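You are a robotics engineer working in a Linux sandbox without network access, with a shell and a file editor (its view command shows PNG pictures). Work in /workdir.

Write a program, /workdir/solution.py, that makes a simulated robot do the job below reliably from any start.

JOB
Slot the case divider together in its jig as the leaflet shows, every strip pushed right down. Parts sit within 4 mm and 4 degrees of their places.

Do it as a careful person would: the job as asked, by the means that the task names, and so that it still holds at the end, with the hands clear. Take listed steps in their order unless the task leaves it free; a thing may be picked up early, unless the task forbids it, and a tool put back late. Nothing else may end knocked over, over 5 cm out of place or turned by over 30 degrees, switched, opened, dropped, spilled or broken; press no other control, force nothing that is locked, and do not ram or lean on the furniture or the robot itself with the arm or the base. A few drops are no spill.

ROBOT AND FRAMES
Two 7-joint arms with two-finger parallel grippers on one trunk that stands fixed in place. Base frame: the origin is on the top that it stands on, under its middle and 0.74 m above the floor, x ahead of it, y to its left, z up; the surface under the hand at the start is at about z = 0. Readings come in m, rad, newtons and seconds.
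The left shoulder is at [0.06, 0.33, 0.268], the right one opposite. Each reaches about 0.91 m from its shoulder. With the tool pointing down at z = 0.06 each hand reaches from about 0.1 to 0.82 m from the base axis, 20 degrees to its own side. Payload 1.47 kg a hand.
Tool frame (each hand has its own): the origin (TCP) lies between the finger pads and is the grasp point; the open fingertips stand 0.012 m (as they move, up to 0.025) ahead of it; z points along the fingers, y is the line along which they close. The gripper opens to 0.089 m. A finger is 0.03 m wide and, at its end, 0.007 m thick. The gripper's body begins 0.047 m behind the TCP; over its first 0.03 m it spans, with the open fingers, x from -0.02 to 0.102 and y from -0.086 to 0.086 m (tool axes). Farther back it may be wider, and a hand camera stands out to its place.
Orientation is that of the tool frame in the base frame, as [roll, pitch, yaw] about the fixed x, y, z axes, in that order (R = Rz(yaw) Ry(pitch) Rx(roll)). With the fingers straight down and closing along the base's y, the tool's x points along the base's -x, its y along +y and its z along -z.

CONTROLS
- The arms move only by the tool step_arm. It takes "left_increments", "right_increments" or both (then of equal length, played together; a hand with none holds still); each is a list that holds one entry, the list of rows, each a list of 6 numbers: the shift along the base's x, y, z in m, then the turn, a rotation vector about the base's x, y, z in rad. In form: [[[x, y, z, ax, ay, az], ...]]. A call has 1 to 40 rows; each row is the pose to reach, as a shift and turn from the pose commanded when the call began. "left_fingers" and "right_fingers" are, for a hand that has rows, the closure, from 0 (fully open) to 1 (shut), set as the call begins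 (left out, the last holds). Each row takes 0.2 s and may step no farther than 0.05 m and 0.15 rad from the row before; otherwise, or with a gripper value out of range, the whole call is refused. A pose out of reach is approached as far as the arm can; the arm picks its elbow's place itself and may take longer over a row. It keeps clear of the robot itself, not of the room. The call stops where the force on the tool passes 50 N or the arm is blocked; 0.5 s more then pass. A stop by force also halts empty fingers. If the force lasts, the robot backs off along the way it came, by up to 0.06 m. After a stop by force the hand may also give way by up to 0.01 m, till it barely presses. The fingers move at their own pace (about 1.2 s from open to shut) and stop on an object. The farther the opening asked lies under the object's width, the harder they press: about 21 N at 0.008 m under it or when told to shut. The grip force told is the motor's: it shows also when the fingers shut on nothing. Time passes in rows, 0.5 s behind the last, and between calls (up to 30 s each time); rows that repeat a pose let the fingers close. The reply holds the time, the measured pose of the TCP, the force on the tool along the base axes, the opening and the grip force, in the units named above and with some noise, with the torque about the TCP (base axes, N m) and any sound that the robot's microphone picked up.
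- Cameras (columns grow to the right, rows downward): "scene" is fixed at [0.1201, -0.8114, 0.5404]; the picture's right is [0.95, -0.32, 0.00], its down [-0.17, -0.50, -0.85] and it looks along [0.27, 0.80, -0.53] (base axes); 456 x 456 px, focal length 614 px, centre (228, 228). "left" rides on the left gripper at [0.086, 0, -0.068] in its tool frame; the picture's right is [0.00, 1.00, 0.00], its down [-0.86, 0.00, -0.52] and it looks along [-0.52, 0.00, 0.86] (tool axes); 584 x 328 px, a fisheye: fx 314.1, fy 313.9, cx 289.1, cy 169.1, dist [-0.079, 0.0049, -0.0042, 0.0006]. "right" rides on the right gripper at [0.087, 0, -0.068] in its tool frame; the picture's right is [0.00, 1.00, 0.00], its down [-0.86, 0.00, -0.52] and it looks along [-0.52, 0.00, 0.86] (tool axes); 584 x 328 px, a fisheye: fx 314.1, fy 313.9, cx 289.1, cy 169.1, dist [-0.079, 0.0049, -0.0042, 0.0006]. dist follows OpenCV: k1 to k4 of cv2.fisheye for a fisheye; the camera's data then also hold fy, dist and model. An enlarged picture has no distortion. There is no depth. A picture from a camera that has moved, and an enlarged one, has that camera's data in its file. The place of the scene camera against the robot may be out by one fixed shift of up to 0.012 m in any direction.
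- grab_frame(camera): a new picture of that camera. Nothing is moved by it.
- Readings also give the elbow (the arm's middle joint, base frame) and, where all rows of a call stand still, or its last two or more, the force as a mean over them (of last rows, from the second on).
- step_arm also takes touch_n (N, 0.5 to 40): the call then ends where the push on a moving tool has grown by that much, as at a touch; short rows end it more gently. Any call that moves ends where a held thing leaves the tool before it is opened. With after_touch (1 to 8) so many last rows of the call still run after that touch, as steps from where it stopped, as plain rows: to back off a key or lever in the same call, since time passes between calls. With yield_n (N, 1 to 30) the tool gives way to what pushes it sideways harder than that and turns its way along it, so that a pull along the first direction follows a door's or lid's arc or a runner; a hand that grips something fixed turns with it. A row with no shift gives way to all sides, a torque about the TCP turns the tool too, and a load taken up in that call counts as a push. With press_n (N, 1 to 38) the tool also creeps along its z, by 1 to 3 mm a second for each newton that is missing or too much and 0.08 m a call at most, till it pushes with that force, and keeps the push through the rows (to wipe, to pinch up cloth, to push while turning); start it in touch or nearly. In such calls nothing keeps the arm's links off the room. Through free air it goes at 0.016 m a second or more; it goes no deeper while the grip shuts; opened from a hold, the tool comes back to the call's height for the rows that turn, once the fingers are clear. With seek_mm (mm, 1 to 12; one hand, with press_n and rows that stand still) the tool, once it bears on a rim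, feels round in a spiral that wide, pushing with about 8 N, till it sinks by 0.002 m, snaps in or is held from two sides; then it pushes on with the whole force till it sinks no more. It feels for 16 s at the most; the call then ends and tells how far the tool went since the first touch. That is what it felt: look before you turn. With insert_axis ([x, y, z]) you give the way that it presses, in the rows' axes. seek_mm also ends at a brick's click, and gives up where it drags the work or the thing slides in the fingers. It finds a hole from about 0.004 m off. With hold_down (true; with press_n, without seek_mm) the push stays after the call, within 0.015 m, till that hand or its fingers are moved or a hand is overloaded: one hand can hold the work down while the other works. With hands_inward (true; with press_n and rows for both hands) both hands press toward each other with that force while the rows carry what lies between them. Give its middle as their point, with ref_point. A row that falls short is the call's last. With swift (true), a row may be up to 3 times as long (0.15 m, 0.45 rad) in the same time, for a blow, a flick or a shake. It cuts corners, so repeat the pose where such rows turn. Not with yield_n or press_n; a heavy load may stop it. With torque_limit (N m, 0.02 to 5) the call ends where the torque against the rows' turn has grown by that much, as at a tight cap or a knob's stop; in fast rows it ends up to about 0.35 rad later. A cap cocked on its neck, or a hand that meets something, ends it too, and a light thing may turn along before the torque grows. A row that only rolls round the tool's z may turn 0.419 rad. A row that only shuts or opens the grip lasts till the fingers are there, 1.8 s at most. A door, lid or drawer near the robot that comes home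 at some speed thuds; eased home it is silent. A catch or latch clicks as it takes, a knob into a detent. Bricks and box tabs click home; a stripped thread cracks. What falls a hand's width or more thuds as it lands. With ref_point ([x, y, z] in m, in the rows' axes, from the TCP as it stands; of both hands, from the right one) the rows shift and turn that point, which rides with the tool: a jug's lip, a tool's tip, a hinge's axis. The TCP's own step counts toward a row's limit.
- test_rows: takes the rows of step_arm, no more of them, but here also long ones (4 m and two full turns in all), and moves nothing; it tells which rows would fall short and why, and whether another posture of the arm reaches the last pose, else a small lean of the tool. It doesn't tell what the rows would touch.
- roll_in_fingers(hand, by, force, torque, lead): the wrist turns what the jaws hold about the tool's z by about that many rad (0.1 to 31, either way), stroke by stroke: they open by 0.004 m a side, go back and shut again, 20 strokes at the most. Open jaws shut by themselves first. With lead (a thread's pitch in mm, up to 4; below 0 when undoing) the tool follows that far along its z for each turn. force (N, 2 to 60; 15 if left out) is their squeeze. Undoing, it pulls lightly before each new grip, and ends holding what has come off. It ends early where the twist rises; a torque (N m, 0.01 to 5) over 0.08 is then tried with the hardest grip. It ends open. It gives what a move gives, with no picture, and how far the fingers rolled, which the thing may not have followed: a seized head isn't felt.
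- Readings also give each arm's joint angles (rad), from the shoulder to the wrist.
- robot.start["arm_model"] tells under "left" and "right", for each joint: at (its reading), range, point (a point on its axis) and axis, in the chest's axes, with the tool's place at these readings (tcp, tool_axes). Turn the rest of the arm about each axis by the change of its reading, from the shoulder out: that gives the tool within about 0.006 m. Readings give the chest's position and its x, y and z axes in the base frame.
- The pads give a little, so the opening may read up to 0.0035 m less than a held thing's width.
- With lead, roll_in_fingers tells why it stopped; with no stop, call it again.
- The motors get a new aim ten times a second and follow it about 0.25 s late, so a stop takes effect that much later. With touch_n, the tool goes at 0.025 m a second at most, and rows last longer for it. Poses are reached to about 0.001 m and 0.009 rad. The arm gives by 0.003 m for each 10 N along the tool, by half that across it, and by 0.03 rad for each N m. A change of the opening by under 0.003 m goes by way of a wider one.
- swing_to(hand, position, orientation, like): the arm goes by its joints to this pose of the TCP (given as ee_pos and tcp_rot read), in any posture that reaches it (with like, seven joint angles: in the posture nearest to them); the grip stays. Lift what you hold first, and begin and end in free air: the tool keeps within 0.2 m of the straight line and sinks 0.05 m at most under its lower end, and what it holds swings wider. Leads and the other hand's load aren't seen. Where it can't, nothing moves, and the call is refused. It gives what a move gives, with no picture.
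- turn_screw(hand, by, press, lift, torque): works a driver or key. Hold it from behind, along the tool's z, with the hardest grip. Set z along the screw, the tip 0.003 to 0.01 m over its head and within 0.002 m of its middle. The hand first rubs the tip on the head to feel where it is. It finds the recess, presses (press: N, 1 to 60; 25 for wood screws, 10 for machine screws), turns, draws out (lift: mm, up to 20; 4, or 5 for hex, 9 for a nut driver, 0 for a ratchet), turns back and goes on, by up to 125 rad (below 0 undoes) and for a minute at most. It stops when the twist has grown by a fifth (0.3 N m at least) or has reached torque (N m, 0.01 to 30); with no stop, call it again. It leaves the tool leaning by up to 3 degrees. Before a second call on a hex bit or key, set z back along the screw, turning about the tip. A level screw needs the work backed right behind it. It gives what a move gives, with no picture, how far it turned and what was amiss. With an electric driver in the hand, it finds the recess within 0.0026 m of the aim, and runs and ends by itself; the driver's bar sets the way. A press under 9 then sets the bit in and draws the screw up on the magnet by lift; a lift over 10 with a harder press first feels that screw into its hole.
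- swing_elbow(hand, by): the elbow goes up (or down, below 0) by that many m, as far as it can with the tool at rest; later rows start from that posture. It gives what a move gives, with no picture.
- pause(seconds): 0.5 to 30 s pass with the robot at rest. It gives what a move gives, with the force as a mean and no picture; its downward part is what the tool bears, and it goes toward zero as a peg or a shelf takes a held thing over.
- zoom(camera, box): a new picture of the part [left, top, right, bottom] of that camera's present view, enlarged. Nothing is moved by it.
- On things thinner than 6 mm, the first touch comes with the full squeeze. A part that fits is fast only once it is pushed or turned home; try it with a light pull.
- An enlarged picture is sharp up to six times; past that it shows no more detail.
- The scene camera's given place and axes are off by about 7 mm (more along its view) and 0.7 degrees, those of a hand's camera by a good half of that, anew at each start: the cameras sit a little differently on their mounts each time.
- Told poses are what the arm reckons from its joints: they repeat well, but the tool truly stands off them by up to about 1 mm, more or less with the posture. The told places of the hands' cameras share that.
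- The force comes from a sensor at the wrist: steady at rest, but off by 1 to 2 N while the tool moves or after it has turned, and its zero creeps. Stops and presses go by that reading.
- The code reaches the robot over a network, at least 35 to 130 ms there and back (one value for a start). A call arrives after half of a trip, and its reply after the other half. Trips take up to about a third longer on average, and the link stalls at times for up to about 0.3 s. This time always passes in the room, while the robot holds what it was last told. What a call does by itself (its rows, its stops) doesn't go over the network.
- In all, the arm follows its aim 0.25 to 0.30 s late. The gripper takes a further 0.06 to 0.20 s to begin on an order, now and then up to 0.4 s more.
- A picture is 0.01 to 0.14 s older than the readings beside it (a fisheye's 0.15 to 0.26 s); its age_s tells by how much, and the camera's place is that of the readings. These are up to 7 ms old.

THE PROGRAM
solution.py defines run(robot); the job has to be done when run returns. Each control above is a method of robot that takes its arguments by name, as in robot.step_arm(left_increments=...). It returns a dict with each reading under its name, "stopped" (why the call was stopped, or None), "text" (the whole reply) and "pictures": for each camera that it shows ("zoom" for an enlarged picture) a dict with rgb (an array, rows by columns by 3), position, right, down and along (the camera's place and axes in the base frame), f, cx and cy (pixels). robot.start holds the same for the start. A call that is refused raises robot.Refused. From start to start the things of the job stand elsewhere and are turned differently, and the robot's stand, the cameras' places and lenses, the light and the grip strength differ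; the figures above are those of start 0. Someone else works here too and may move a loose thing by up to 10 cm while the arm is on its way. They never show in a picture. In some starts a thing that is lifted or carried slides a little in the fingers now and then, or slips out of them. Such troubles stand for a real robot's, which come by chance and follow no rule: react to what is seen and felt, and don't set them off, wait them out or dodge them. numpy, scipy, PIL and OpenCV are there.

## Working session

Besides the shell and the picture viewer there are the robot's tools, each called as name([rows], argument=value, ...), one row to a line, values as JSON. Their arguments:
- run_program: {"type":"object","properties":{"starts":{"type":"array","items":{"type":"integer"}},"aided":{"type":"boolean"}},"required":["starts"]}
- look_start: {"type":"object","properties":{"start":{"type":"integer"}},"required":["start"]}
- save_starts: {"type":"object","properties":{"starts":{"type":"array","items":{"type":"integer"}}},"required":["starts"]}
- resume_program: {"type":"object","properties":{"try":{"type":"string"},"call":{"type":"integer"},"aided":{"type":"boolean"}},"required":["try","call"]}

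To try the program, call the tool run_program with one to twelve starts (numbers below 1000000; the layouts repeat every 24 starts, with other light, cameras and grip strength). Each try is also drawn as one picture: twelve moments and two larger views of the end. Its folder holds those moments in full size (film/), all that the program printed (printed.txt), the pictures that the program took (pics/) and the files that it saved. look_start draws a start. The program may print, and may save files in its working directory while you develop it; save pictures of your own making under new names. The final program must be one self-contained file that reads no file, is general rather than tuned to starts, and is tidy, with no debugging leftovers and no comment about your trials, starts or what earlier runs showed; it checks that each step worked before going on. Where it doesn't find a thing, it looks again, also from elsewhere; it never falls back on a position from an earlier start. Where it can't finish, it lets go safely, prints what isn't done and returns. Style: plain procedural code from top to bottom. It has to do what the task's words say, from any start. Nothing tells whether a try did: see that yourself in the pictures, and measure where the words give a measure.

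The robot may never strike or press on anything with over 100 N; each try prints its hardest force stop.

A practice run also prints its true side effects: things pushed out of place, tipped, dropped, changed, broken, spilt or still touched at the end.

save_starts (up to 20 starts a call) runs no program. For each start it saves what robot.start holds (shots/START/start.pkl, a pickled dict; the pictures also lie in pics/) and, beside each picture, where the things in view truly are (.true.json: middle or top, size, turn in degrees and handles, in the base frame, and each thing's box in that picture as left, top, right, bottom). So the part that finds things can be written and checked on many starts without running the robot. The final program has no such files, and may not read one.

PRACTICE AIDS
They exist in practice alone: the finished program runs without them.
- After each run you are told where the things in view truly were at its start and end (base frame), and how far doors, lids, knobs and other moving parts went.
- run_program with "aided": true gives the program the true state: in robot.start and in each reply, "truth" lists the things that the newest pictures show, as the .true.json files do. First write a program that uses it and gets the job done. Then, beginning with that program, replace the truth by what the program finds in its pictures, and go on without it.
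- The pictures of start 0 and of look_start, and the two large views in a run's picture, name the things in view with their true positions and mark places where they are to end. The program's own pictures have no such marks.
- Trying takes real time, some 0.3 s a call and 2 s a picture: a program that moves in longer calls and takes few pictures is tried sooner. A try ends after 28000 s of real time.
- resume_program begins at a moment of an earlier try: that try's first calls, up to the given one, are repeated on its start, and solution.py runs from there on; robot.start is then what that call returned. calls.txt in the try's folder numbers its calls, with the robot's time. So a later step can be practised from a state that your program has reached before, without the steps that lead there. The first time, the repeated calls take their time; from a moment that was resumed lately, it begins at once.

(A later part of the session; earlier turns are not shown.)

View /workdir/runs/044_start145/film.png

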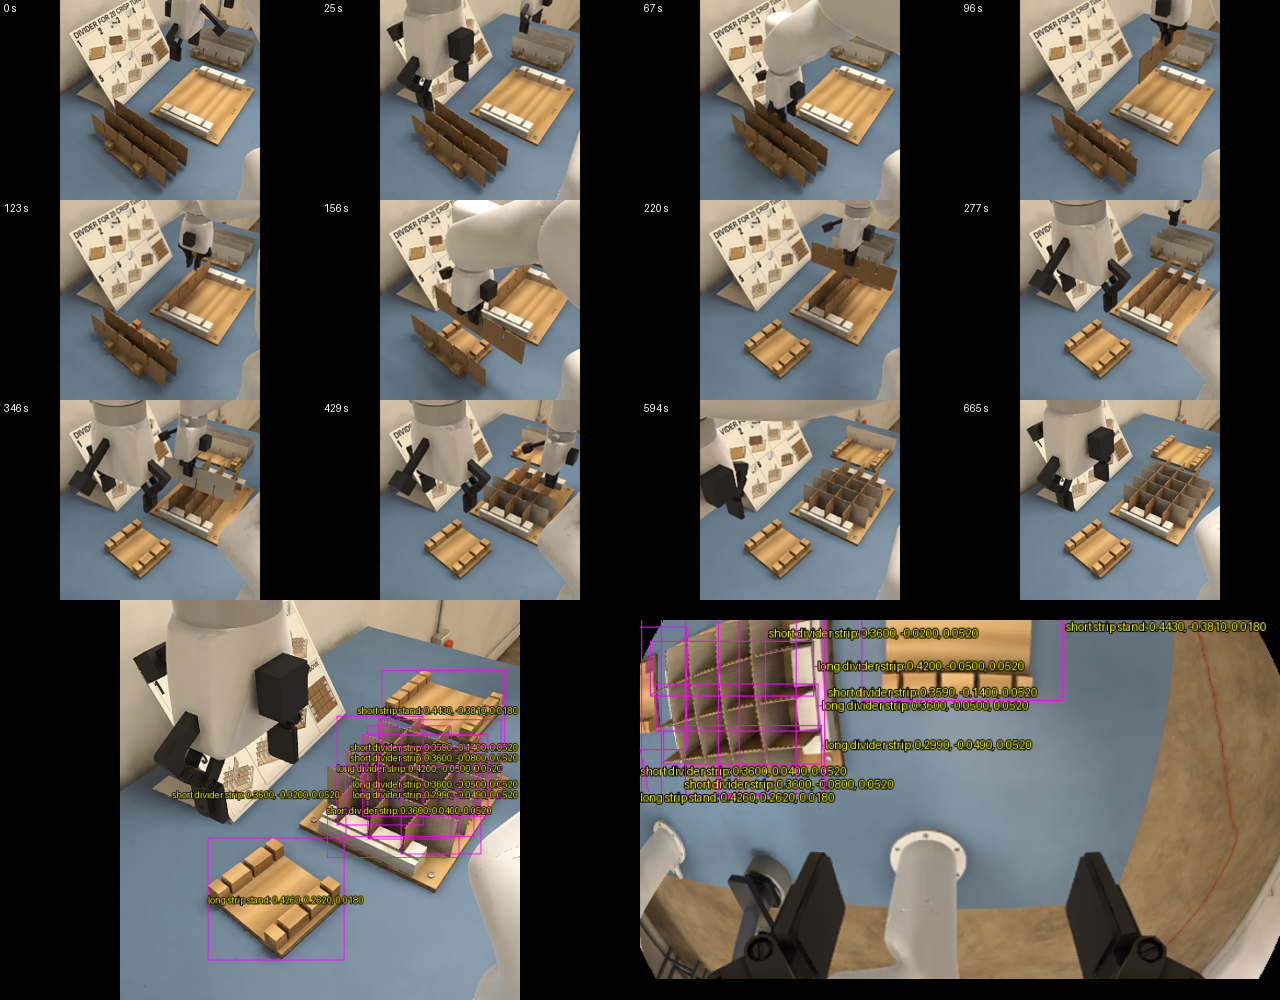

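```bash
cd /workdir && for d in runs/044_*; do echo $d tests $(grep -c test_rows $d/calls.txt) zooms $(grep -c zoom $d/calls.txt) swings $(grep -c swing_to $d/calls.txt); done; sed -n 30,50p runs/044_start148/calls.txt | cut -c1-200
```

```text
runs/044_start144 tests 1 zooms 39 swings 24
runs/044_start145 tests 3 zooms 49 swings 42
runs/044_start146 tests 0 zooms 33 swings 18
runs/044_start147 tests 0 zooms 33 swings 15
runs/044_start148 tests 0 zooms 34 swings 15
runs/044_start149 tests 2 zooms 48 swings 39
runs/044_start150 tests 2 zooms 43 swings 33
runs/044_start151 tests 0 zooms 33 swings 15
runs/044_start152 tests 0 zooms 33 swings 15
runs/044_start153 tests 0 zooms 34 swings 15
runs/044_start154 tests 0 zooms 33 swings 15
runs/044_start155 tests 0 zooms 33 swings 15
30 58.6 s swing_to
31 59.4 s step_arm
32 59.6 s zoom
33 63.0 s swing_to
34 64.7 s step_arm
35 64.8 s zoom
36 70.0 s step_arm
37 70.1 s zoom
38 73.0 s step_arm
39 74.7 s step_arm
40 76.7 s step_arm
41 77.8 s step_arm
42 80.9 s step_arm
43 81.0 s zoom
44 86.0 s step_arm
45 87.7 s step_arm
46 91.5 s step_arm
47 93.6 s step_arm
48 95.1 s step_arm
49 96.7 s step_arm
50 98.2 s step_arm
```

run_program(starts=[156,157,158,159,160,161,162,163,164,165,166,167])

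```text
start 156: the program ran to its end; ended at 457 s after 236 calls; force stops 0; side effects: none; picture: runs/045_start156/film.png
truly, at the start (base frame, m): long divider strip middle [0.47, 0.295, 0.052], turned -1.0 degrees; long divider strip middle [0.47, 0.25, 0.052], turned -1.0 degrees; long divider strip middle [0.47, 0.205, 0.052], turned -1.0 degrees; short divider strip middle [0.476, -0.319, 0.052], turned -21.0 degrees; short divider strip middle [0.46, -0.361, 0.052], turned -21.0 degrees; short divider strip middle [0.444, -0.403, 0.052], turned -21.0 degrees; short divider strip middle [0.427, -0.445, 0.052], turned -21.0 degrees; short strip stand middle [0.452, -0.382, 0.018], turned -111.0 degrees; long strip stand middle [0.47, 0.25, 0.018], turned -91.0 degrees; leaflet middle [0.707, -0.036, 0.133], turned -92.0 degrees
truly, at the end (base frame, m): long divider strip middle [0.3, -0.049, 0.052], turned -90.0 degrees; long divider strip middle [0.36, -0.049, 0.052], turned -90.0 degrees; long divider strip middle [0.42, -0.049, 0.052], turned -90.0 degrees; short divider strip middle [0.36, 0.04, 0.052], turned 0.0 degrees; short divider strip middle [0.36, -0.02, 0.052], turned 0.0 degrees; short divider strip middle [0.36, -0.08, 0.052], turned 0.0 degrees; short divider strip middle [0.361, -0.14, 0.052], turned 0.0 degrees; short strip stand middle [0.452, -0.382, 0.018], turned -111.0 degrees; long strip stand middle [0.47, 0.252, 0.018], turned -90.0 degrees
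Done: all strips are slotted in and pressed down.

start 157: the program ran to its end; ended at 451 s after 236 calls; force stops 0; side effects: none; picture: runs/045_start157/film.png
truly, at the start (base frame, m): long divider strip middle [0.311, 0.248, 0.052], turned -3.0 degrees; long divider strip middle [0.309, 0.203, 0.052], turned -3.0 degrees; long divider strip middle [0.306, 0.158, 0.052], turned -3.0 degrees; short divider strip middle [0.422, -0.282, 0.052], turned 15.0 degrees; short divider strip middle [0.433, -0.326, 0.052], turned 15.0 degrees; short divider strip middle [0.445, -0.369, 0.052], turned 15.0 degrees; short divider strip middle [0.456, -0.413, 0.052], turned 15.0 degrees; short strip stand middle [0.439, -0.347, 0.018], turned -75.0 degrees; long strip stand middle [0.309, 0.203, 0.018], turned -93.0 degrees; leaflet middle [0.701, -0.06, 0.133], turned -89.0 degrees
truly, at the end (base frame, m): long divider strip middle [0.3, -0.05, 0.052], turned -90.0 degrees; long divider strip middle [0.361, -0.05, 0.052], turned -90.0 degrees; long divider strip middle [0.421, -0.05, 0.052], turned -90.0 degrees; short divider strip middle [0.361, 0.04, 0.052], turned 0.0 degrees; short divider strip middle [0.361, -0.02, 0.052], turned 0.0 degrees; short divider strip middle [0.36, -0.08, 0.052], turned 0.0 degrees; short divider strip middle [0.361, -0.141, 0.052], turned 0.0 degrees; short strip stand middle [0.438, -0.345, 0.018], turned -75.0 degrees; long strip stand middle [0.309, 0.205, 0.018], turned -93.0 degrees
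Done: all strips are slotted in and pressed down.

start 158: the program ran to its end; ended at 780 s after 378 calls; force stops 0; side effects: none; picture: runs/045_start158/film.png
truly, at the start (base frame, m): long divider strip middle [0.366, 0.265, 0.052], turned 15.0 degrees; long divider strip middle [0.378, 0.221, 0.052], turned 15.0 degrees; long divider strip middle [0.389, 0.178, 0.052], turned 15.0 degrees; short divider strip middle [0.342, -0.28, 0.052], turned -7.0 degrees; short divider strip middle [0.336, -0.325, 0.052], turned -7.0 degrees; short divider strip middle [0.331, -0.369, 0.052], turned -7.0 degrees; short divider strip middle [0.326, -0.414, 0.052], turned -7.0 degrees; short strip stand middle [0.334, -0.347, 0.018], turned -97.0 degrees; leaflet middle [0.63, -0.154, 0.133], turned -88.0 degrees; long strip stand middle [0.378, 0.221, 0.018], turned -75.0 degrees
truly, at the end (base frame, m): long divider strip middle [0.25, -0.049, 0.052], turned -90.0 degrees; long divider strip middle [0.31, -0.049, 0.052], turned -90.0 degrees; long divider strip middle [0.37, -0.049, 0.052], turned -90.0 degrees; short divider strip middle [0.311, 0.041, 0.052], turned 0.0 degrees; short divider strip middle [0.31, -0.019, 0.052], turned 0.0 degrees; short divider strip middle [0.31, -0.079, 0.052], turned 0.0 degrees; short divider strip middle [0.311, -0.139, 0.052], turned 0.0 degrees; short strip stand middle [0.334, -0.346, 0.018], turned -96.0 degrees; long strip stand middle [0.377, 0.224, 0.018], turned -76.0 degrees
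Done: all strips are slotted in and pressed down.

start 159: the program ran to its end; ended at 452 s after 238 calls; force stops 0; side effects: none; picture: runs/045_start159/film.png
truly, at the start (base frame, m): long divider strip middle [0.284, 0.31, 0.052], turned 11.0 degrees; long divider strip middle [0.292, 0.266, 0.052], turned 11.0 degrees; long divider strip middle [0.301, 0.222, 0.052], turned 11.0 degrees; short divider strip middle [0.38, -0.273, 0.052], turned 6.0 degrees; short divider strip middle [0.384, -0.318, 0.052], turned 6.0 degrees; short divider strip middle [0.389, -0.363, 0.052], turned 6.0 degrees; short divider strip middle [0.393, -0.407, 0.052], turned 6.0 degrees; long strip stand middle [0.292, 0.266, 0.018], turned -79.0 degrees; short strip stand middle [0.387, -0.34, 0.018], turned -84.0 degrees; leaflet middle [0.686, -0.035, 0.133], turned -82.0 degrees
truly, at the end (base frame, m): long divider strip middle [0.3, -0.049, 0.052], turned -90.0 degrees; long divider strip middle [0.36, -0.049, 0.052], turned -90.0 degrees; long divider strip middle [0.42, -0.05, 0.052], turned -90.0 degrees; short divider strip middle [0.36, 0.04, 0.052], turned 0.0 degrees; short divider strip middle [0.36, -0.02, 0.052], turned 0.0 degrees; short divider strip middle [0.36, -0.08, 0.052], turned 0.0 degrees; short divider strip middle [0.361, -0.14, 0.052], turned 0.0 degrees; short strip stand middle [0.386, -0.34, 0.018], turned -84.0 degrees; long strip stand middle [0.292, 0.268, 0.018], turned -79.0 degrees
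Done: all strips are slotted in and pressed down.

start 160: the program ran to its end; ended at 514 s after 274 calls; force stops 0; side effects: none; picture: runs/045_start160/film.png
truly, at the start (base frame, m): long divider strip middle [0.366, 0.271, 0.052], turned -19.0 degrees; long divider strip middle [0.351, 0.228, 0.052], turned -19.0 degrees; long divider strip middle [0.336, 0.186, 0.052], turned -19.0 degrees; short divider strip middle [0.36, -0.261, 0.052], turned 5.0 degrees; short divider strip middle [0.364, -0.306, 0.052], turned 5.0 degrees; short divider strip middle [0.368, -0.35, 0.052], turned 5.0 degrees; short divider strip middle [0.372, -0.395, 0.052], turned 5.0 degrees; leaflet middle [0.607, -0.063, 0.133], turned -87.0 degrees; short strip stand middle [0.366, -0.328, 0.018], turned -85.0 degrees; long strip stand middle [0.351, 0.228, 0.018], turned -109.0 degrees
truly, at the end (base frame, m): long divider strip middle [0.199, -0.049, 0.052], turned -90.0 degrees; long divider strip middle [0.26, -0.049, 0.052], turned -90.0 degrees; long divider strip middle [0.32, -0.05, 0.052], turned -90.0 degrees; short divider strip middle [0.26, 0.04, 0.052], turned 0.0 degrees; short divider strip middle [0.26, -0.019, 0.052], turned 0.0 degrees; short divider strip middle [0.259, -0.08, 0.052], turned 0.0 degrees; short divider strip middle [0.259, -0.14, 0.052], turned 0.0 degrees; short strip stand middle [0.366, -0.326, 0.018], turned -85.0 degrees; long strip stand middle [0.351, 0.229, 0.018], turned -110.0 degrees
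Done: all strips are slotted in and pressed down.

start 161: the program ran to its end; ended at 530 s after 274 calls; force stops 0; side effects: none; picture: runs/045_start161/film.png
truly, at the start (base frame, m): long divider strip middle [0.429, 0.293, 0.052], turned -25.0 degrees; long divider strip middle [0.41, 0.252, 0.052], turned -25.0 degrees; long divider strip middle [0.391, 0.211, 0.052], turned -25.0 degrees; short divider strip middle [0.437, -0.302, 0.052], turned 9.0 degrees; short divider strip middle [0.445, -0.346, 0.052], turned 9.0 degrees; short divider strip middle [0.452, -0.391, 0.052], turned 9.0 degrees; short divider strip middle [0.459, -0.435, 0.052], turned 9.0 degrees; short strip stand middle [0.448, -0.368, 0.018], turned -81.0 degrees; long strip stand middle [0.41, 0.252, 0.018], turned -115.0 degrees; leaflet middle [0.698, -0.068, 0.133], turned -90.0 degrees
truly, at the end (base frame, m): long divider strip middle [0.3, -0.049, 0.052], turned -90.0 degrees; long divider strip middle [0.36, -0.049, 0.052], turned -90.0 degrees; long divider strip middle [0.42, -0.049, 0.052], turned -90.0 degrees; short divider strip middle [0.36, 0.04, 0.052], turned 0.0 degrees; short divider strip middle [0.361, -0.02, 0.052], turned 0.0 degrees; short divider strip middle [0.36, -0.08, 0.052], turned 0.0 degrees; short divider strip middle [0.36, -0.139, 0.052], turned 0.0 degrees; short strip stand middle [0.448, -0.366, 0.018], turned -80.0 degrees; long strip stand middle [0.411, 0.254, 0.018], turned -115.0 degrees
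Done: all strips are slotted in and pressed down.

start 162: the program ran to its end; ended at 536 s after 271 calls; force stops 0; side effects: none; picture: runs/045_start162/film.png
truly, at the start (base frame, m): long divider strip middle [0.378, 0.298, 0.052], turned 10.0 degrees; long divider strip middle [0.386, 0.254, 0.052], turned 10.0 degrees; long divider strip middle [0.394, 0.21, 0.052], turned 10.0 degrees; short divider strip middle [0.33, -0.276, 0.052], turned 1.0 degrees; short divider strip middle [0.33, -0.321, 0.052], turned 1.0 degrees; short divider strip middle [0.331, -0.366, 0.052], turned 1.0 degrees; short divider strip middle [0.331, -0.411, 0.052], turned 1.0 degrees; long strip stand middle [0.386, 0.254, 0.018], turned -80.0 degrees; leaflet middle [0.569, -0.064, 0.133], turned -91.0 degrees; short strip stand middle [0.331, -0.344, 0.018], turned -89.0 degrees
truly, at the end (base frame, m): long divider strip middle [0.199, -0.049, 0.052], turned -90.0 degrees; long divider strip middle [0.259, -0.049, 0.052], turned -90.0 degrees; long divider strip middle [0.319, -0.049, 0.052], turned -90.0 degrees; short divider strip middle [0.26, 0.04, 0.052], turned 0.0 degrees; short divider strip middle [0.26, -0.02, 0.052], turned 0.0 degrees; short divider strip middle [0.26, -0.08, 0.052], turned 0.0 degrees; short divider strip middle [0.259, -0.139, 0.052], turned 0.0 degrees; short strip stand middle [0.331, -0.341, 0.018], turned -89.0 degrees; long strip stand middle [0.385, 0.255, 0.018], turned -80.0 degrees
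Done: all strips are slotted in and pressed down.

start 163: the program ran to its end; ended at 442 s after 238 calls; force stops 0; side effects: none; picture: runs/045_start163/film.png
truly, at the start (base frame, m): long divider strip middle [0.424, 0.246, 0.052], turned 2.0 degrees; long divider strip middle [0.426, 0.201, 0.052], turned 2.0 degrees; long divider strip middle [0.428, 0.156, 0.052], turned 2.0 degrees; short divider strip middle [0.31, -0.269, 0.052], turned -1.0 degrees; short divider strip middle [0.31, -0.314, 0.052], turned -1.0 degrees; short divider strip middle [0.309, -0.359, 0.052], turned -1.0 degrees; short divider strip middle [0.308, -0.404, 0.052], turned -1.0 degrees; short strip stand middle [0.309, -0.337, 0.018], turned -91.0 degrees; leaflet middle [0.678, -0.171, 0.133], turned -94.0 degrees; long strip stand middle [0.426, 0.201, 0.018], turned -88.0 degrees
truly, at the end (base frame, m): long divider strip middle [0.3, -0.049, 0.052], turned -90.0 degrees; long divider strip middle [0.36, -0.049, 0.052], turned -90.0 degrees; long divider strip middle [0.42, -0.049, 0.052], turned -90.0 degrees; short divider strip middle [0.36, 0.04, 0.052], turned 0.0 degrees; short divider strip middle [0.36, -0.019, 0.052], turned 0.0 degrees; short divider strip middle [0.36, -0.08, 0.052], turned 0.0 degrees; short divider strip middle [0.36, -0.14, 0.052], turned 0.0 degrees; short strip stand middle [0.309, -0.33, 0.018], turned -90.0 degrees; long strip stand middle [0.426, 0.204, 0.018], turned -87.0 degrees
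Done: all strips are slotted in and pressed down.

start 164: the program ran to its end; ended at 459 s after 241 calls; force stops 0; side effects: none; picture: runs/045_start164/film.png
truly, at the start (base frame, m): long divider strip middle [0.452, 0.299, 0.052], turned 0.0 degrees; long divider strip middle [0.452, 0.254, 0.052], turned 0.0 degrees; long divider strip middle [0.452, 0.209, 0.052], turned 0.0 degrees; short divider strip middle [0.306, -0.322, 0.052], turned -2.0 degrees; short divider strip middle [0.304, -0.367, 0.052], turned -2.0 degrees; short divider strip middle [0.302, -0.412, 0.052], turned -2.0 degrees; short divider strip middle [0.301, -0.457, 0.052], turned -2.0 degrees; long strip stand middle [0.452, 0.254, 0.018], turned -90.0 degrees; leaflet middle [0.648, -0.167, 0.133], turned -80.0 degrees; short strip stand middle [0.303, -0.389, 0.018], turned -92.0 degrees
truly, at the end (base frame, m): long divider strip middle [0.3, -0.05, 0.052], turned -90.0 degrees; long divider strip middle [0.36, -0.05, 0.052], turned -90.0 degrees; long divider strip middle [0.42, -0.049, 0.052], turned -90.0 degrees; short divider strip middle [0.36, 0.04, 0.052], turned 0.0 degrees; short divider strip middle [0.36, -0.02, 0.052], turned 0.0 degrees; short divider strip middle [0.36, -0.08, 0.052], turned 0.0 degrees; short divider strip middle [0.36, -0.14, 0.052], turned 1.0 degrees; short strip stand middle [0.303, -0.384, 0.018], turned -91.0 degrees; long strip stand middle [0.452, 0.255, 0.018], turned -89.0 degrees
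Done: all strips are slotted in and pressed down.

start 165: the program ran to its end; ended at 585 s after 288 calls; force stops 0; side effects: none; picture: runs/045_start165/film.png
truly, at the start (base frame, m): long divider strip middle [0.395, 0.259, 0.052], turned -4.0 degrees; long divider strip middle [0.392, 0.214, 0.052], turned -4.0 degrees; long divider strip middle [0.389, 0.169, 0.052], turned -4.0 degrees; short divider strip middle [0.413, -0.258, 0.052], turned -2.0 degrees; short divider strip middle [0.412, -0.303, 0.052], turned -2.0 degrees; short divider strip middle [0.411, -0.348, 0.052], turned -2.0 degrees; short divider strip middle [0.409, -0.393, 0.052], turned -2.0 degrees; short strip stand middle [0.411, -0.326, 0.018], turned -92.0 degrees; long strip stand middle [0.392, 0.214, 0.018], turned -94.0 degrees; leaflet middle [0.701, -0.039, 0.133], turned -87.0 degrees
truly, at the end (base frame, m): long divider strip middle [0.3, -0.05, 0.052], turned -90.0 degrees; long divider strip middle [0.36, -0.05, 0.052], turned -90.0 degrees; long divider strip middle [0.42, -0.05, 0.052], turned 90.0 degrees; short divider strip middle [0.36, 0.04, 0.052], turned 0.0 degrees; short divider strip middle [0.36, -0.02, 0.052], turned 0.0 degrees; short divider strip middle [0.36, -0.08, 0.052], turned 0.0 degrees; short divider strip middle [0.361, -0.14, 0.052], turned 0.0 degrees; short strip stand middle [0.411, -0.324, 0.018], turned -92.0 degrees; long strip stand middle [0.392, 0.216, 0.018], turned -94.0 degrees
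Done: all strips are slotted in and pressed down.

start 166: the program ran to its end; ended at 633 s after 306 calls; force stops 0; side effects: none; picture: runs/045_start166/film.png
truly, at the start (base frame, m): long divider strip middle [0.359, 0.282, 0.052], turned 13.0 degrees; long divider strip middle [0.369, 0.238, 0.052], turned 13.0 degrees; long divider strip middle [0.379, 0.194, 0.052], turned 13.0 degrees; short divider strip middle [0.392, -0.318, 0.052], turned -23.0 degrees; short divider strip middle [0.374, -0.359, 0.052], turned -23.0 degrees; short divider strip middle [0.357, -0.401, 0.052], turned -23.0 degrees; short divider strip middle [0.34, -0.442, 0.052], turned -23.0 degrees; short strip stand middle [0.366, -0.38, 0.018], turned -113.0 degrees; long strip stand middle [0.369, 0.238, 0.018], turned -77.0 degrees; leaflet middle [0.681, -0.035, 0.133], turned -88.0 degrees
truly, at the end (base frame, m): long divider strip middle [0.3, -0.051, 0.052], turned -90.0 degrees; long divider strip middle [0.36, -0.051, 0.052], turned -90.0 degrees; long divider strip middle [0.42, -0.051, 0.052], turned -90.0 degrees; short divider strip middle [0.361, 0.04, 0.052], turned 0.0 degrees; short divider strip middle [0.36, -0.02, 0.052], turned 0.0 degrees; short divider strip middle [0.36, -0.08, 0.052], turned 0.0 degrees; short divider strip middle [0.36, -0.14, 0.052], turned 0.0 degrees; short strip stand middle [0.366, -0.379, 0.018], turned -112.0 degrees; long strip stand middle [0.368, 0.241, 0.018], turned -77.0 degrees
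Done: all strips are slotted in and pressed down.

start 167: the program ran to its end; ended at 566 s after 277 calls; force stops 0; side effects: none; picture: runs/045_start167/film.png
truly, at the start (base frame, m): long divider strip middle [0.277, 0.289, 0.052], turned 19.0 degrees; long divider strip middle [0.291, 0.246, 0.052], turned 19.0 degrees; long divider strip middle [0.306, 0.204, 0.052], turned 19.0 degrees; short divider strip middle [0.383, -0.327, 0.052], turned 18.0 degrees; short divider strip middle [0.397, -0.37, 0.052], turned 18.0 degrees; short divider strip middle [0.411, -0.412, 0.052], turned 18.0 degrees; short divider strip middle [0.425, -0.455, 0.052], turned 18.0 degrees; leaflet middle [0.694, 0.016, 0.133], turned -95.0 degrees; short strip stand middle [0.404, -0.391, 0.018], turned -72.0 degrees; long strip stand middle [0.291, 0.246, 0.018], turned -71.0 degrees
truly, at the end (base frame, m): long divider strip middle [0.3, -0.051, 0.052], turned -90.0 degrees; long divider strip middle [0.36, -0.05, 0.052], turned -90.0 degrees; long divider strip middle [0.42, -0.05, 0.052], turned 90.0 degrees; short divider strip middle [0.36, 0.04, 0.052], turned 0.0 degrees; short divider strip middle [0.36, -0.02, 0.052], turned 0.0 degrees; short divider strip middle [0.36, -0.08, 0.052], turned 0.0 degrees; short divider strip middle [0.361, -0.14, 0.052], turned 0.0 degrees; short strip stand middle [0.404, -0.389, 0.018], turned -72.0 degrees; long strip stand middle [0.29, 0.248, 0.018], turned -71.0 degrees
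Done: all strips are slotted in and pressed down.
```

```bash
cd /workdir; for d in runs/045_*; do echo $d tests $(grep -c test_rows $d/calls.txt) zooms $(grep -c zoom $d/calls.txt) swings $(grep -c swing_to $d/calls.txt); done; for d in runs/044_* runs/045_*; do echo $d calls after last zoom: $(tac $d/calls.txt | awk '/zoom/{exit} {n++} END{print n}'); done; ls runs/044_start146/pics | tail -3
```

```text
runs/045_start156 tests 0 zooms 33 swings 15
runs/045_start157 tests 0 zooms 33 swings 15
runs/045_start158 tests 5 zooms 58 swings 59
runs/045_start159 tests 0 zooms 33 swings 15
runs/045_start160 tests 0 zooms 35 swings 15
runs/045_start161 tests 1 zooms 38 swings 25
runs/045_start162 tests 1 zooms 43 swings 29
runs/045_start163 tests 0 zooms 33 swings 15
runs/045_start164 tests 0 zooms 33 swings 15
runs/045_start165 tests 1 zooms 40 swings 26
runs/045_start166 tests 2 zooms 48 swings 41
runs/045_start167 tests 1 zooms 38 swings 26
runs/044_start144 calls after last zoom: 1
runs/044_start145 calls after last zoom: 1
runs/044_start146 calls after last zoom: 34
runs/044_start147 calls after last zoom: 1
runs/044_start148 calls after last zoom: 1
runs/044_start149 calls after last zoom: 1
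runs/044_start150 calls after last zoom: 1
runs/044_start151 calls after last zoom: 1
runs/044_start152 calls after last zoom: 1
runs/044_start153 calls after last zoom: 1
runs/044_start154 calls after last zoom: 1
runs/044_start155 calls after last zoom: 1
runs/045_start156 calls after last zoom: 1
runs/045_start157 calls after last zoom: 1
runs/045_start158 calls after last zoom: 12
runs/045_start159 calls after last zoom: 1
runs/045_start160 calls after last zoom: 1
runs/045_start161 calls after last zoom: 12
runs/045_start162 calls after last zoom: 1
runs/045_start163 calls after last zoom: 1
runs/045_start164 calls after last zoom: 1
runs/045_start165 calls after last zoom: 1
runs/045_start166 calls after last zoom: 1
runs/045_start167 calls after last zoom: 1
255_zoom.png
276_zoom.json
276_zoom.png
```

```bash
cd /workdir && cat > rec.py <<'E'
import glob,re,cv2,numpy as np,os
tiles=[]
for d in sorted(glob.glob('runs/04[45]_*')):
    c=[l.split() for l in open(d+'/calls.txt') if re.match(r'\d',l)]
    names=[x[-1] for x in c]; i=0
    while i<len(c)-8:
        if names[i:i+8]==['swing_to','zoom']*4:
            n=int(c[i+5][0]); f=[p for k in (n,n+1,n-1) for p in glob.glob(f'{d}/pics/{k:03d}_zoom.png')]
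            zs=[k for k,x in enumerate(names) if x=='zoom']; fs=sorted(glob.glob(f'{d}/pics/*_zoom.png'))
            im=cv2.resize(cv2.imread(fs[zs.index(i+5)]),(280,280))
            cv2.putText(im,f'{d[-3:]} t={c[i][1]}',(4,18),0,0.6,(0,255,255),2); tiles.append(im); i+=10
        i+=1
print(len(tiles))
while len(tiles)%6: tiles.append(tiles[0]*0)
cv2.imwrite('pics/rec.png',np.vstack([np.hstack(tiles[k:k+6]) for k in range(0,len(tiles),6)]))
E
python3 rec.py
```

```text
21
```

View /workdir/pics/rec.png

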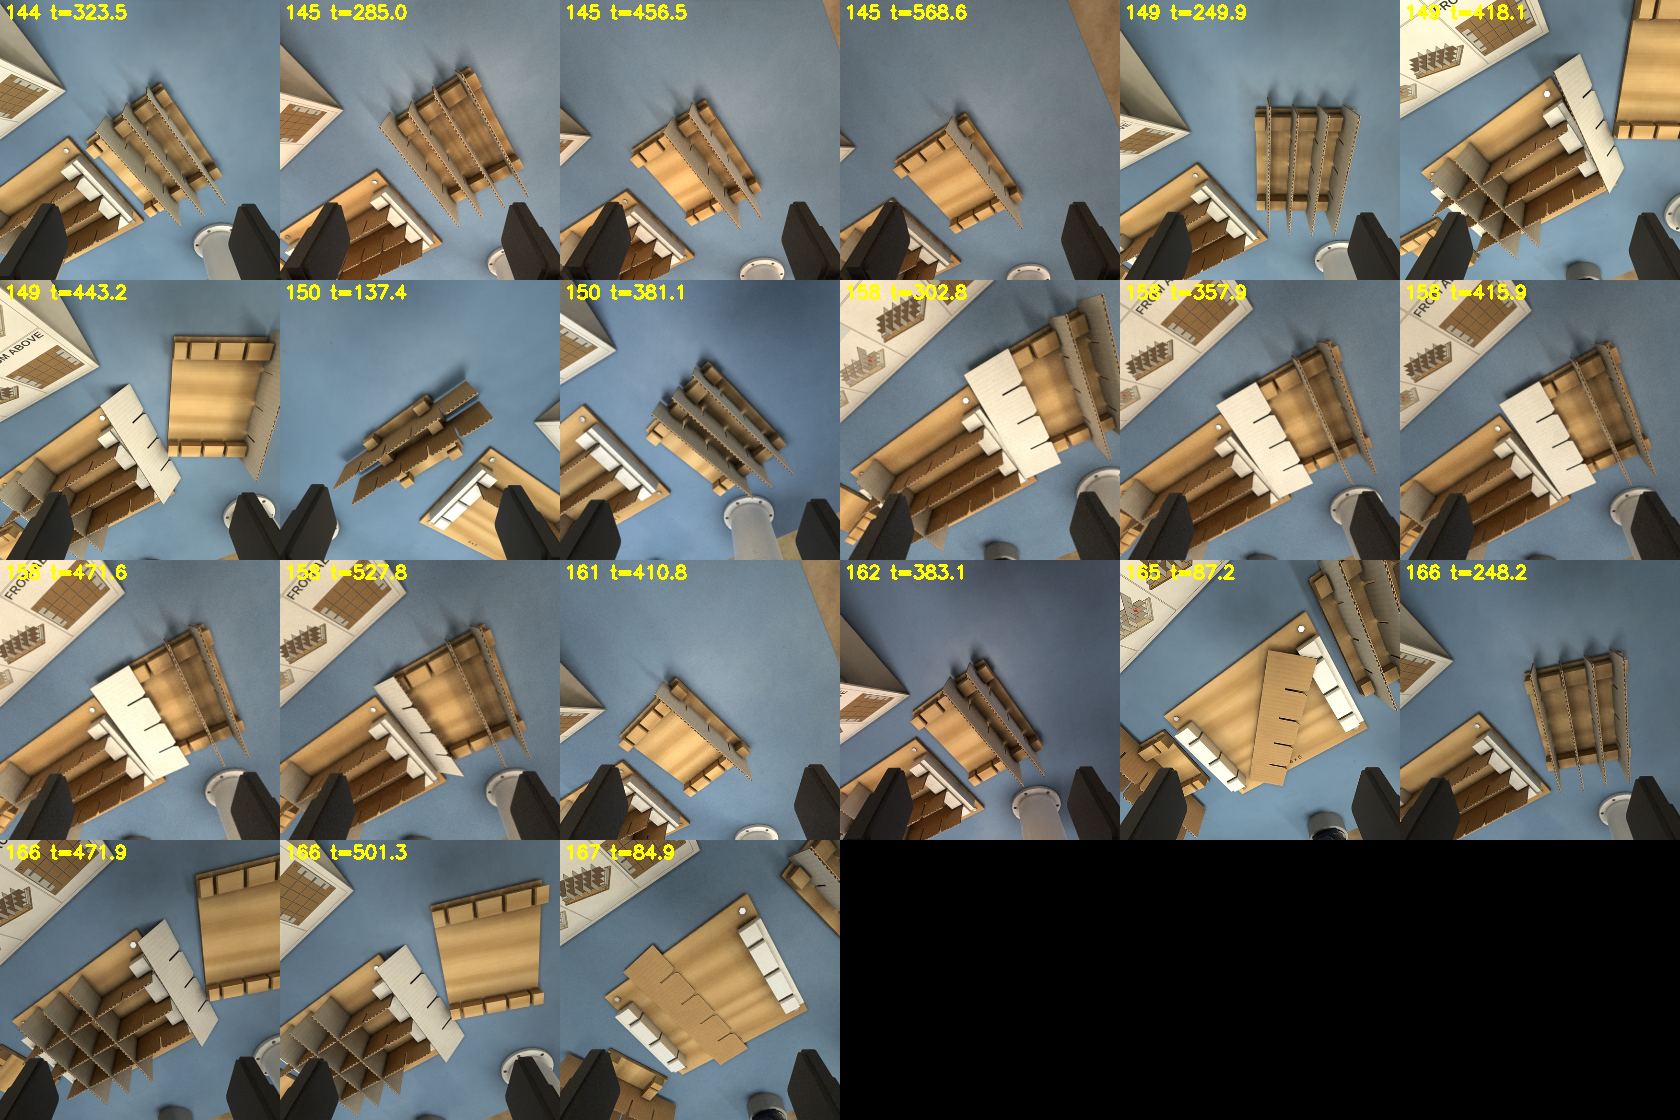

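```bash
cd /workdir && md5sum solution.py runs/044_start144/solution.py runs/045_start167/solution.py; grep -nE "DBG|truth|open\(|pickle|imwrite|#.*(trial|start [0-9])" solution.py; python3 -m py_compile solution.py && echo ok
```

```text
a0ce730f137e72bf939ab53a1829895d  solution.py
a0ce730f137e72bf939ab53a1829895d  runs/044_start144/solution.py
a0ce730f137e72bf939ab53a1829895d  runs/045_start167/solution.py
ok
```

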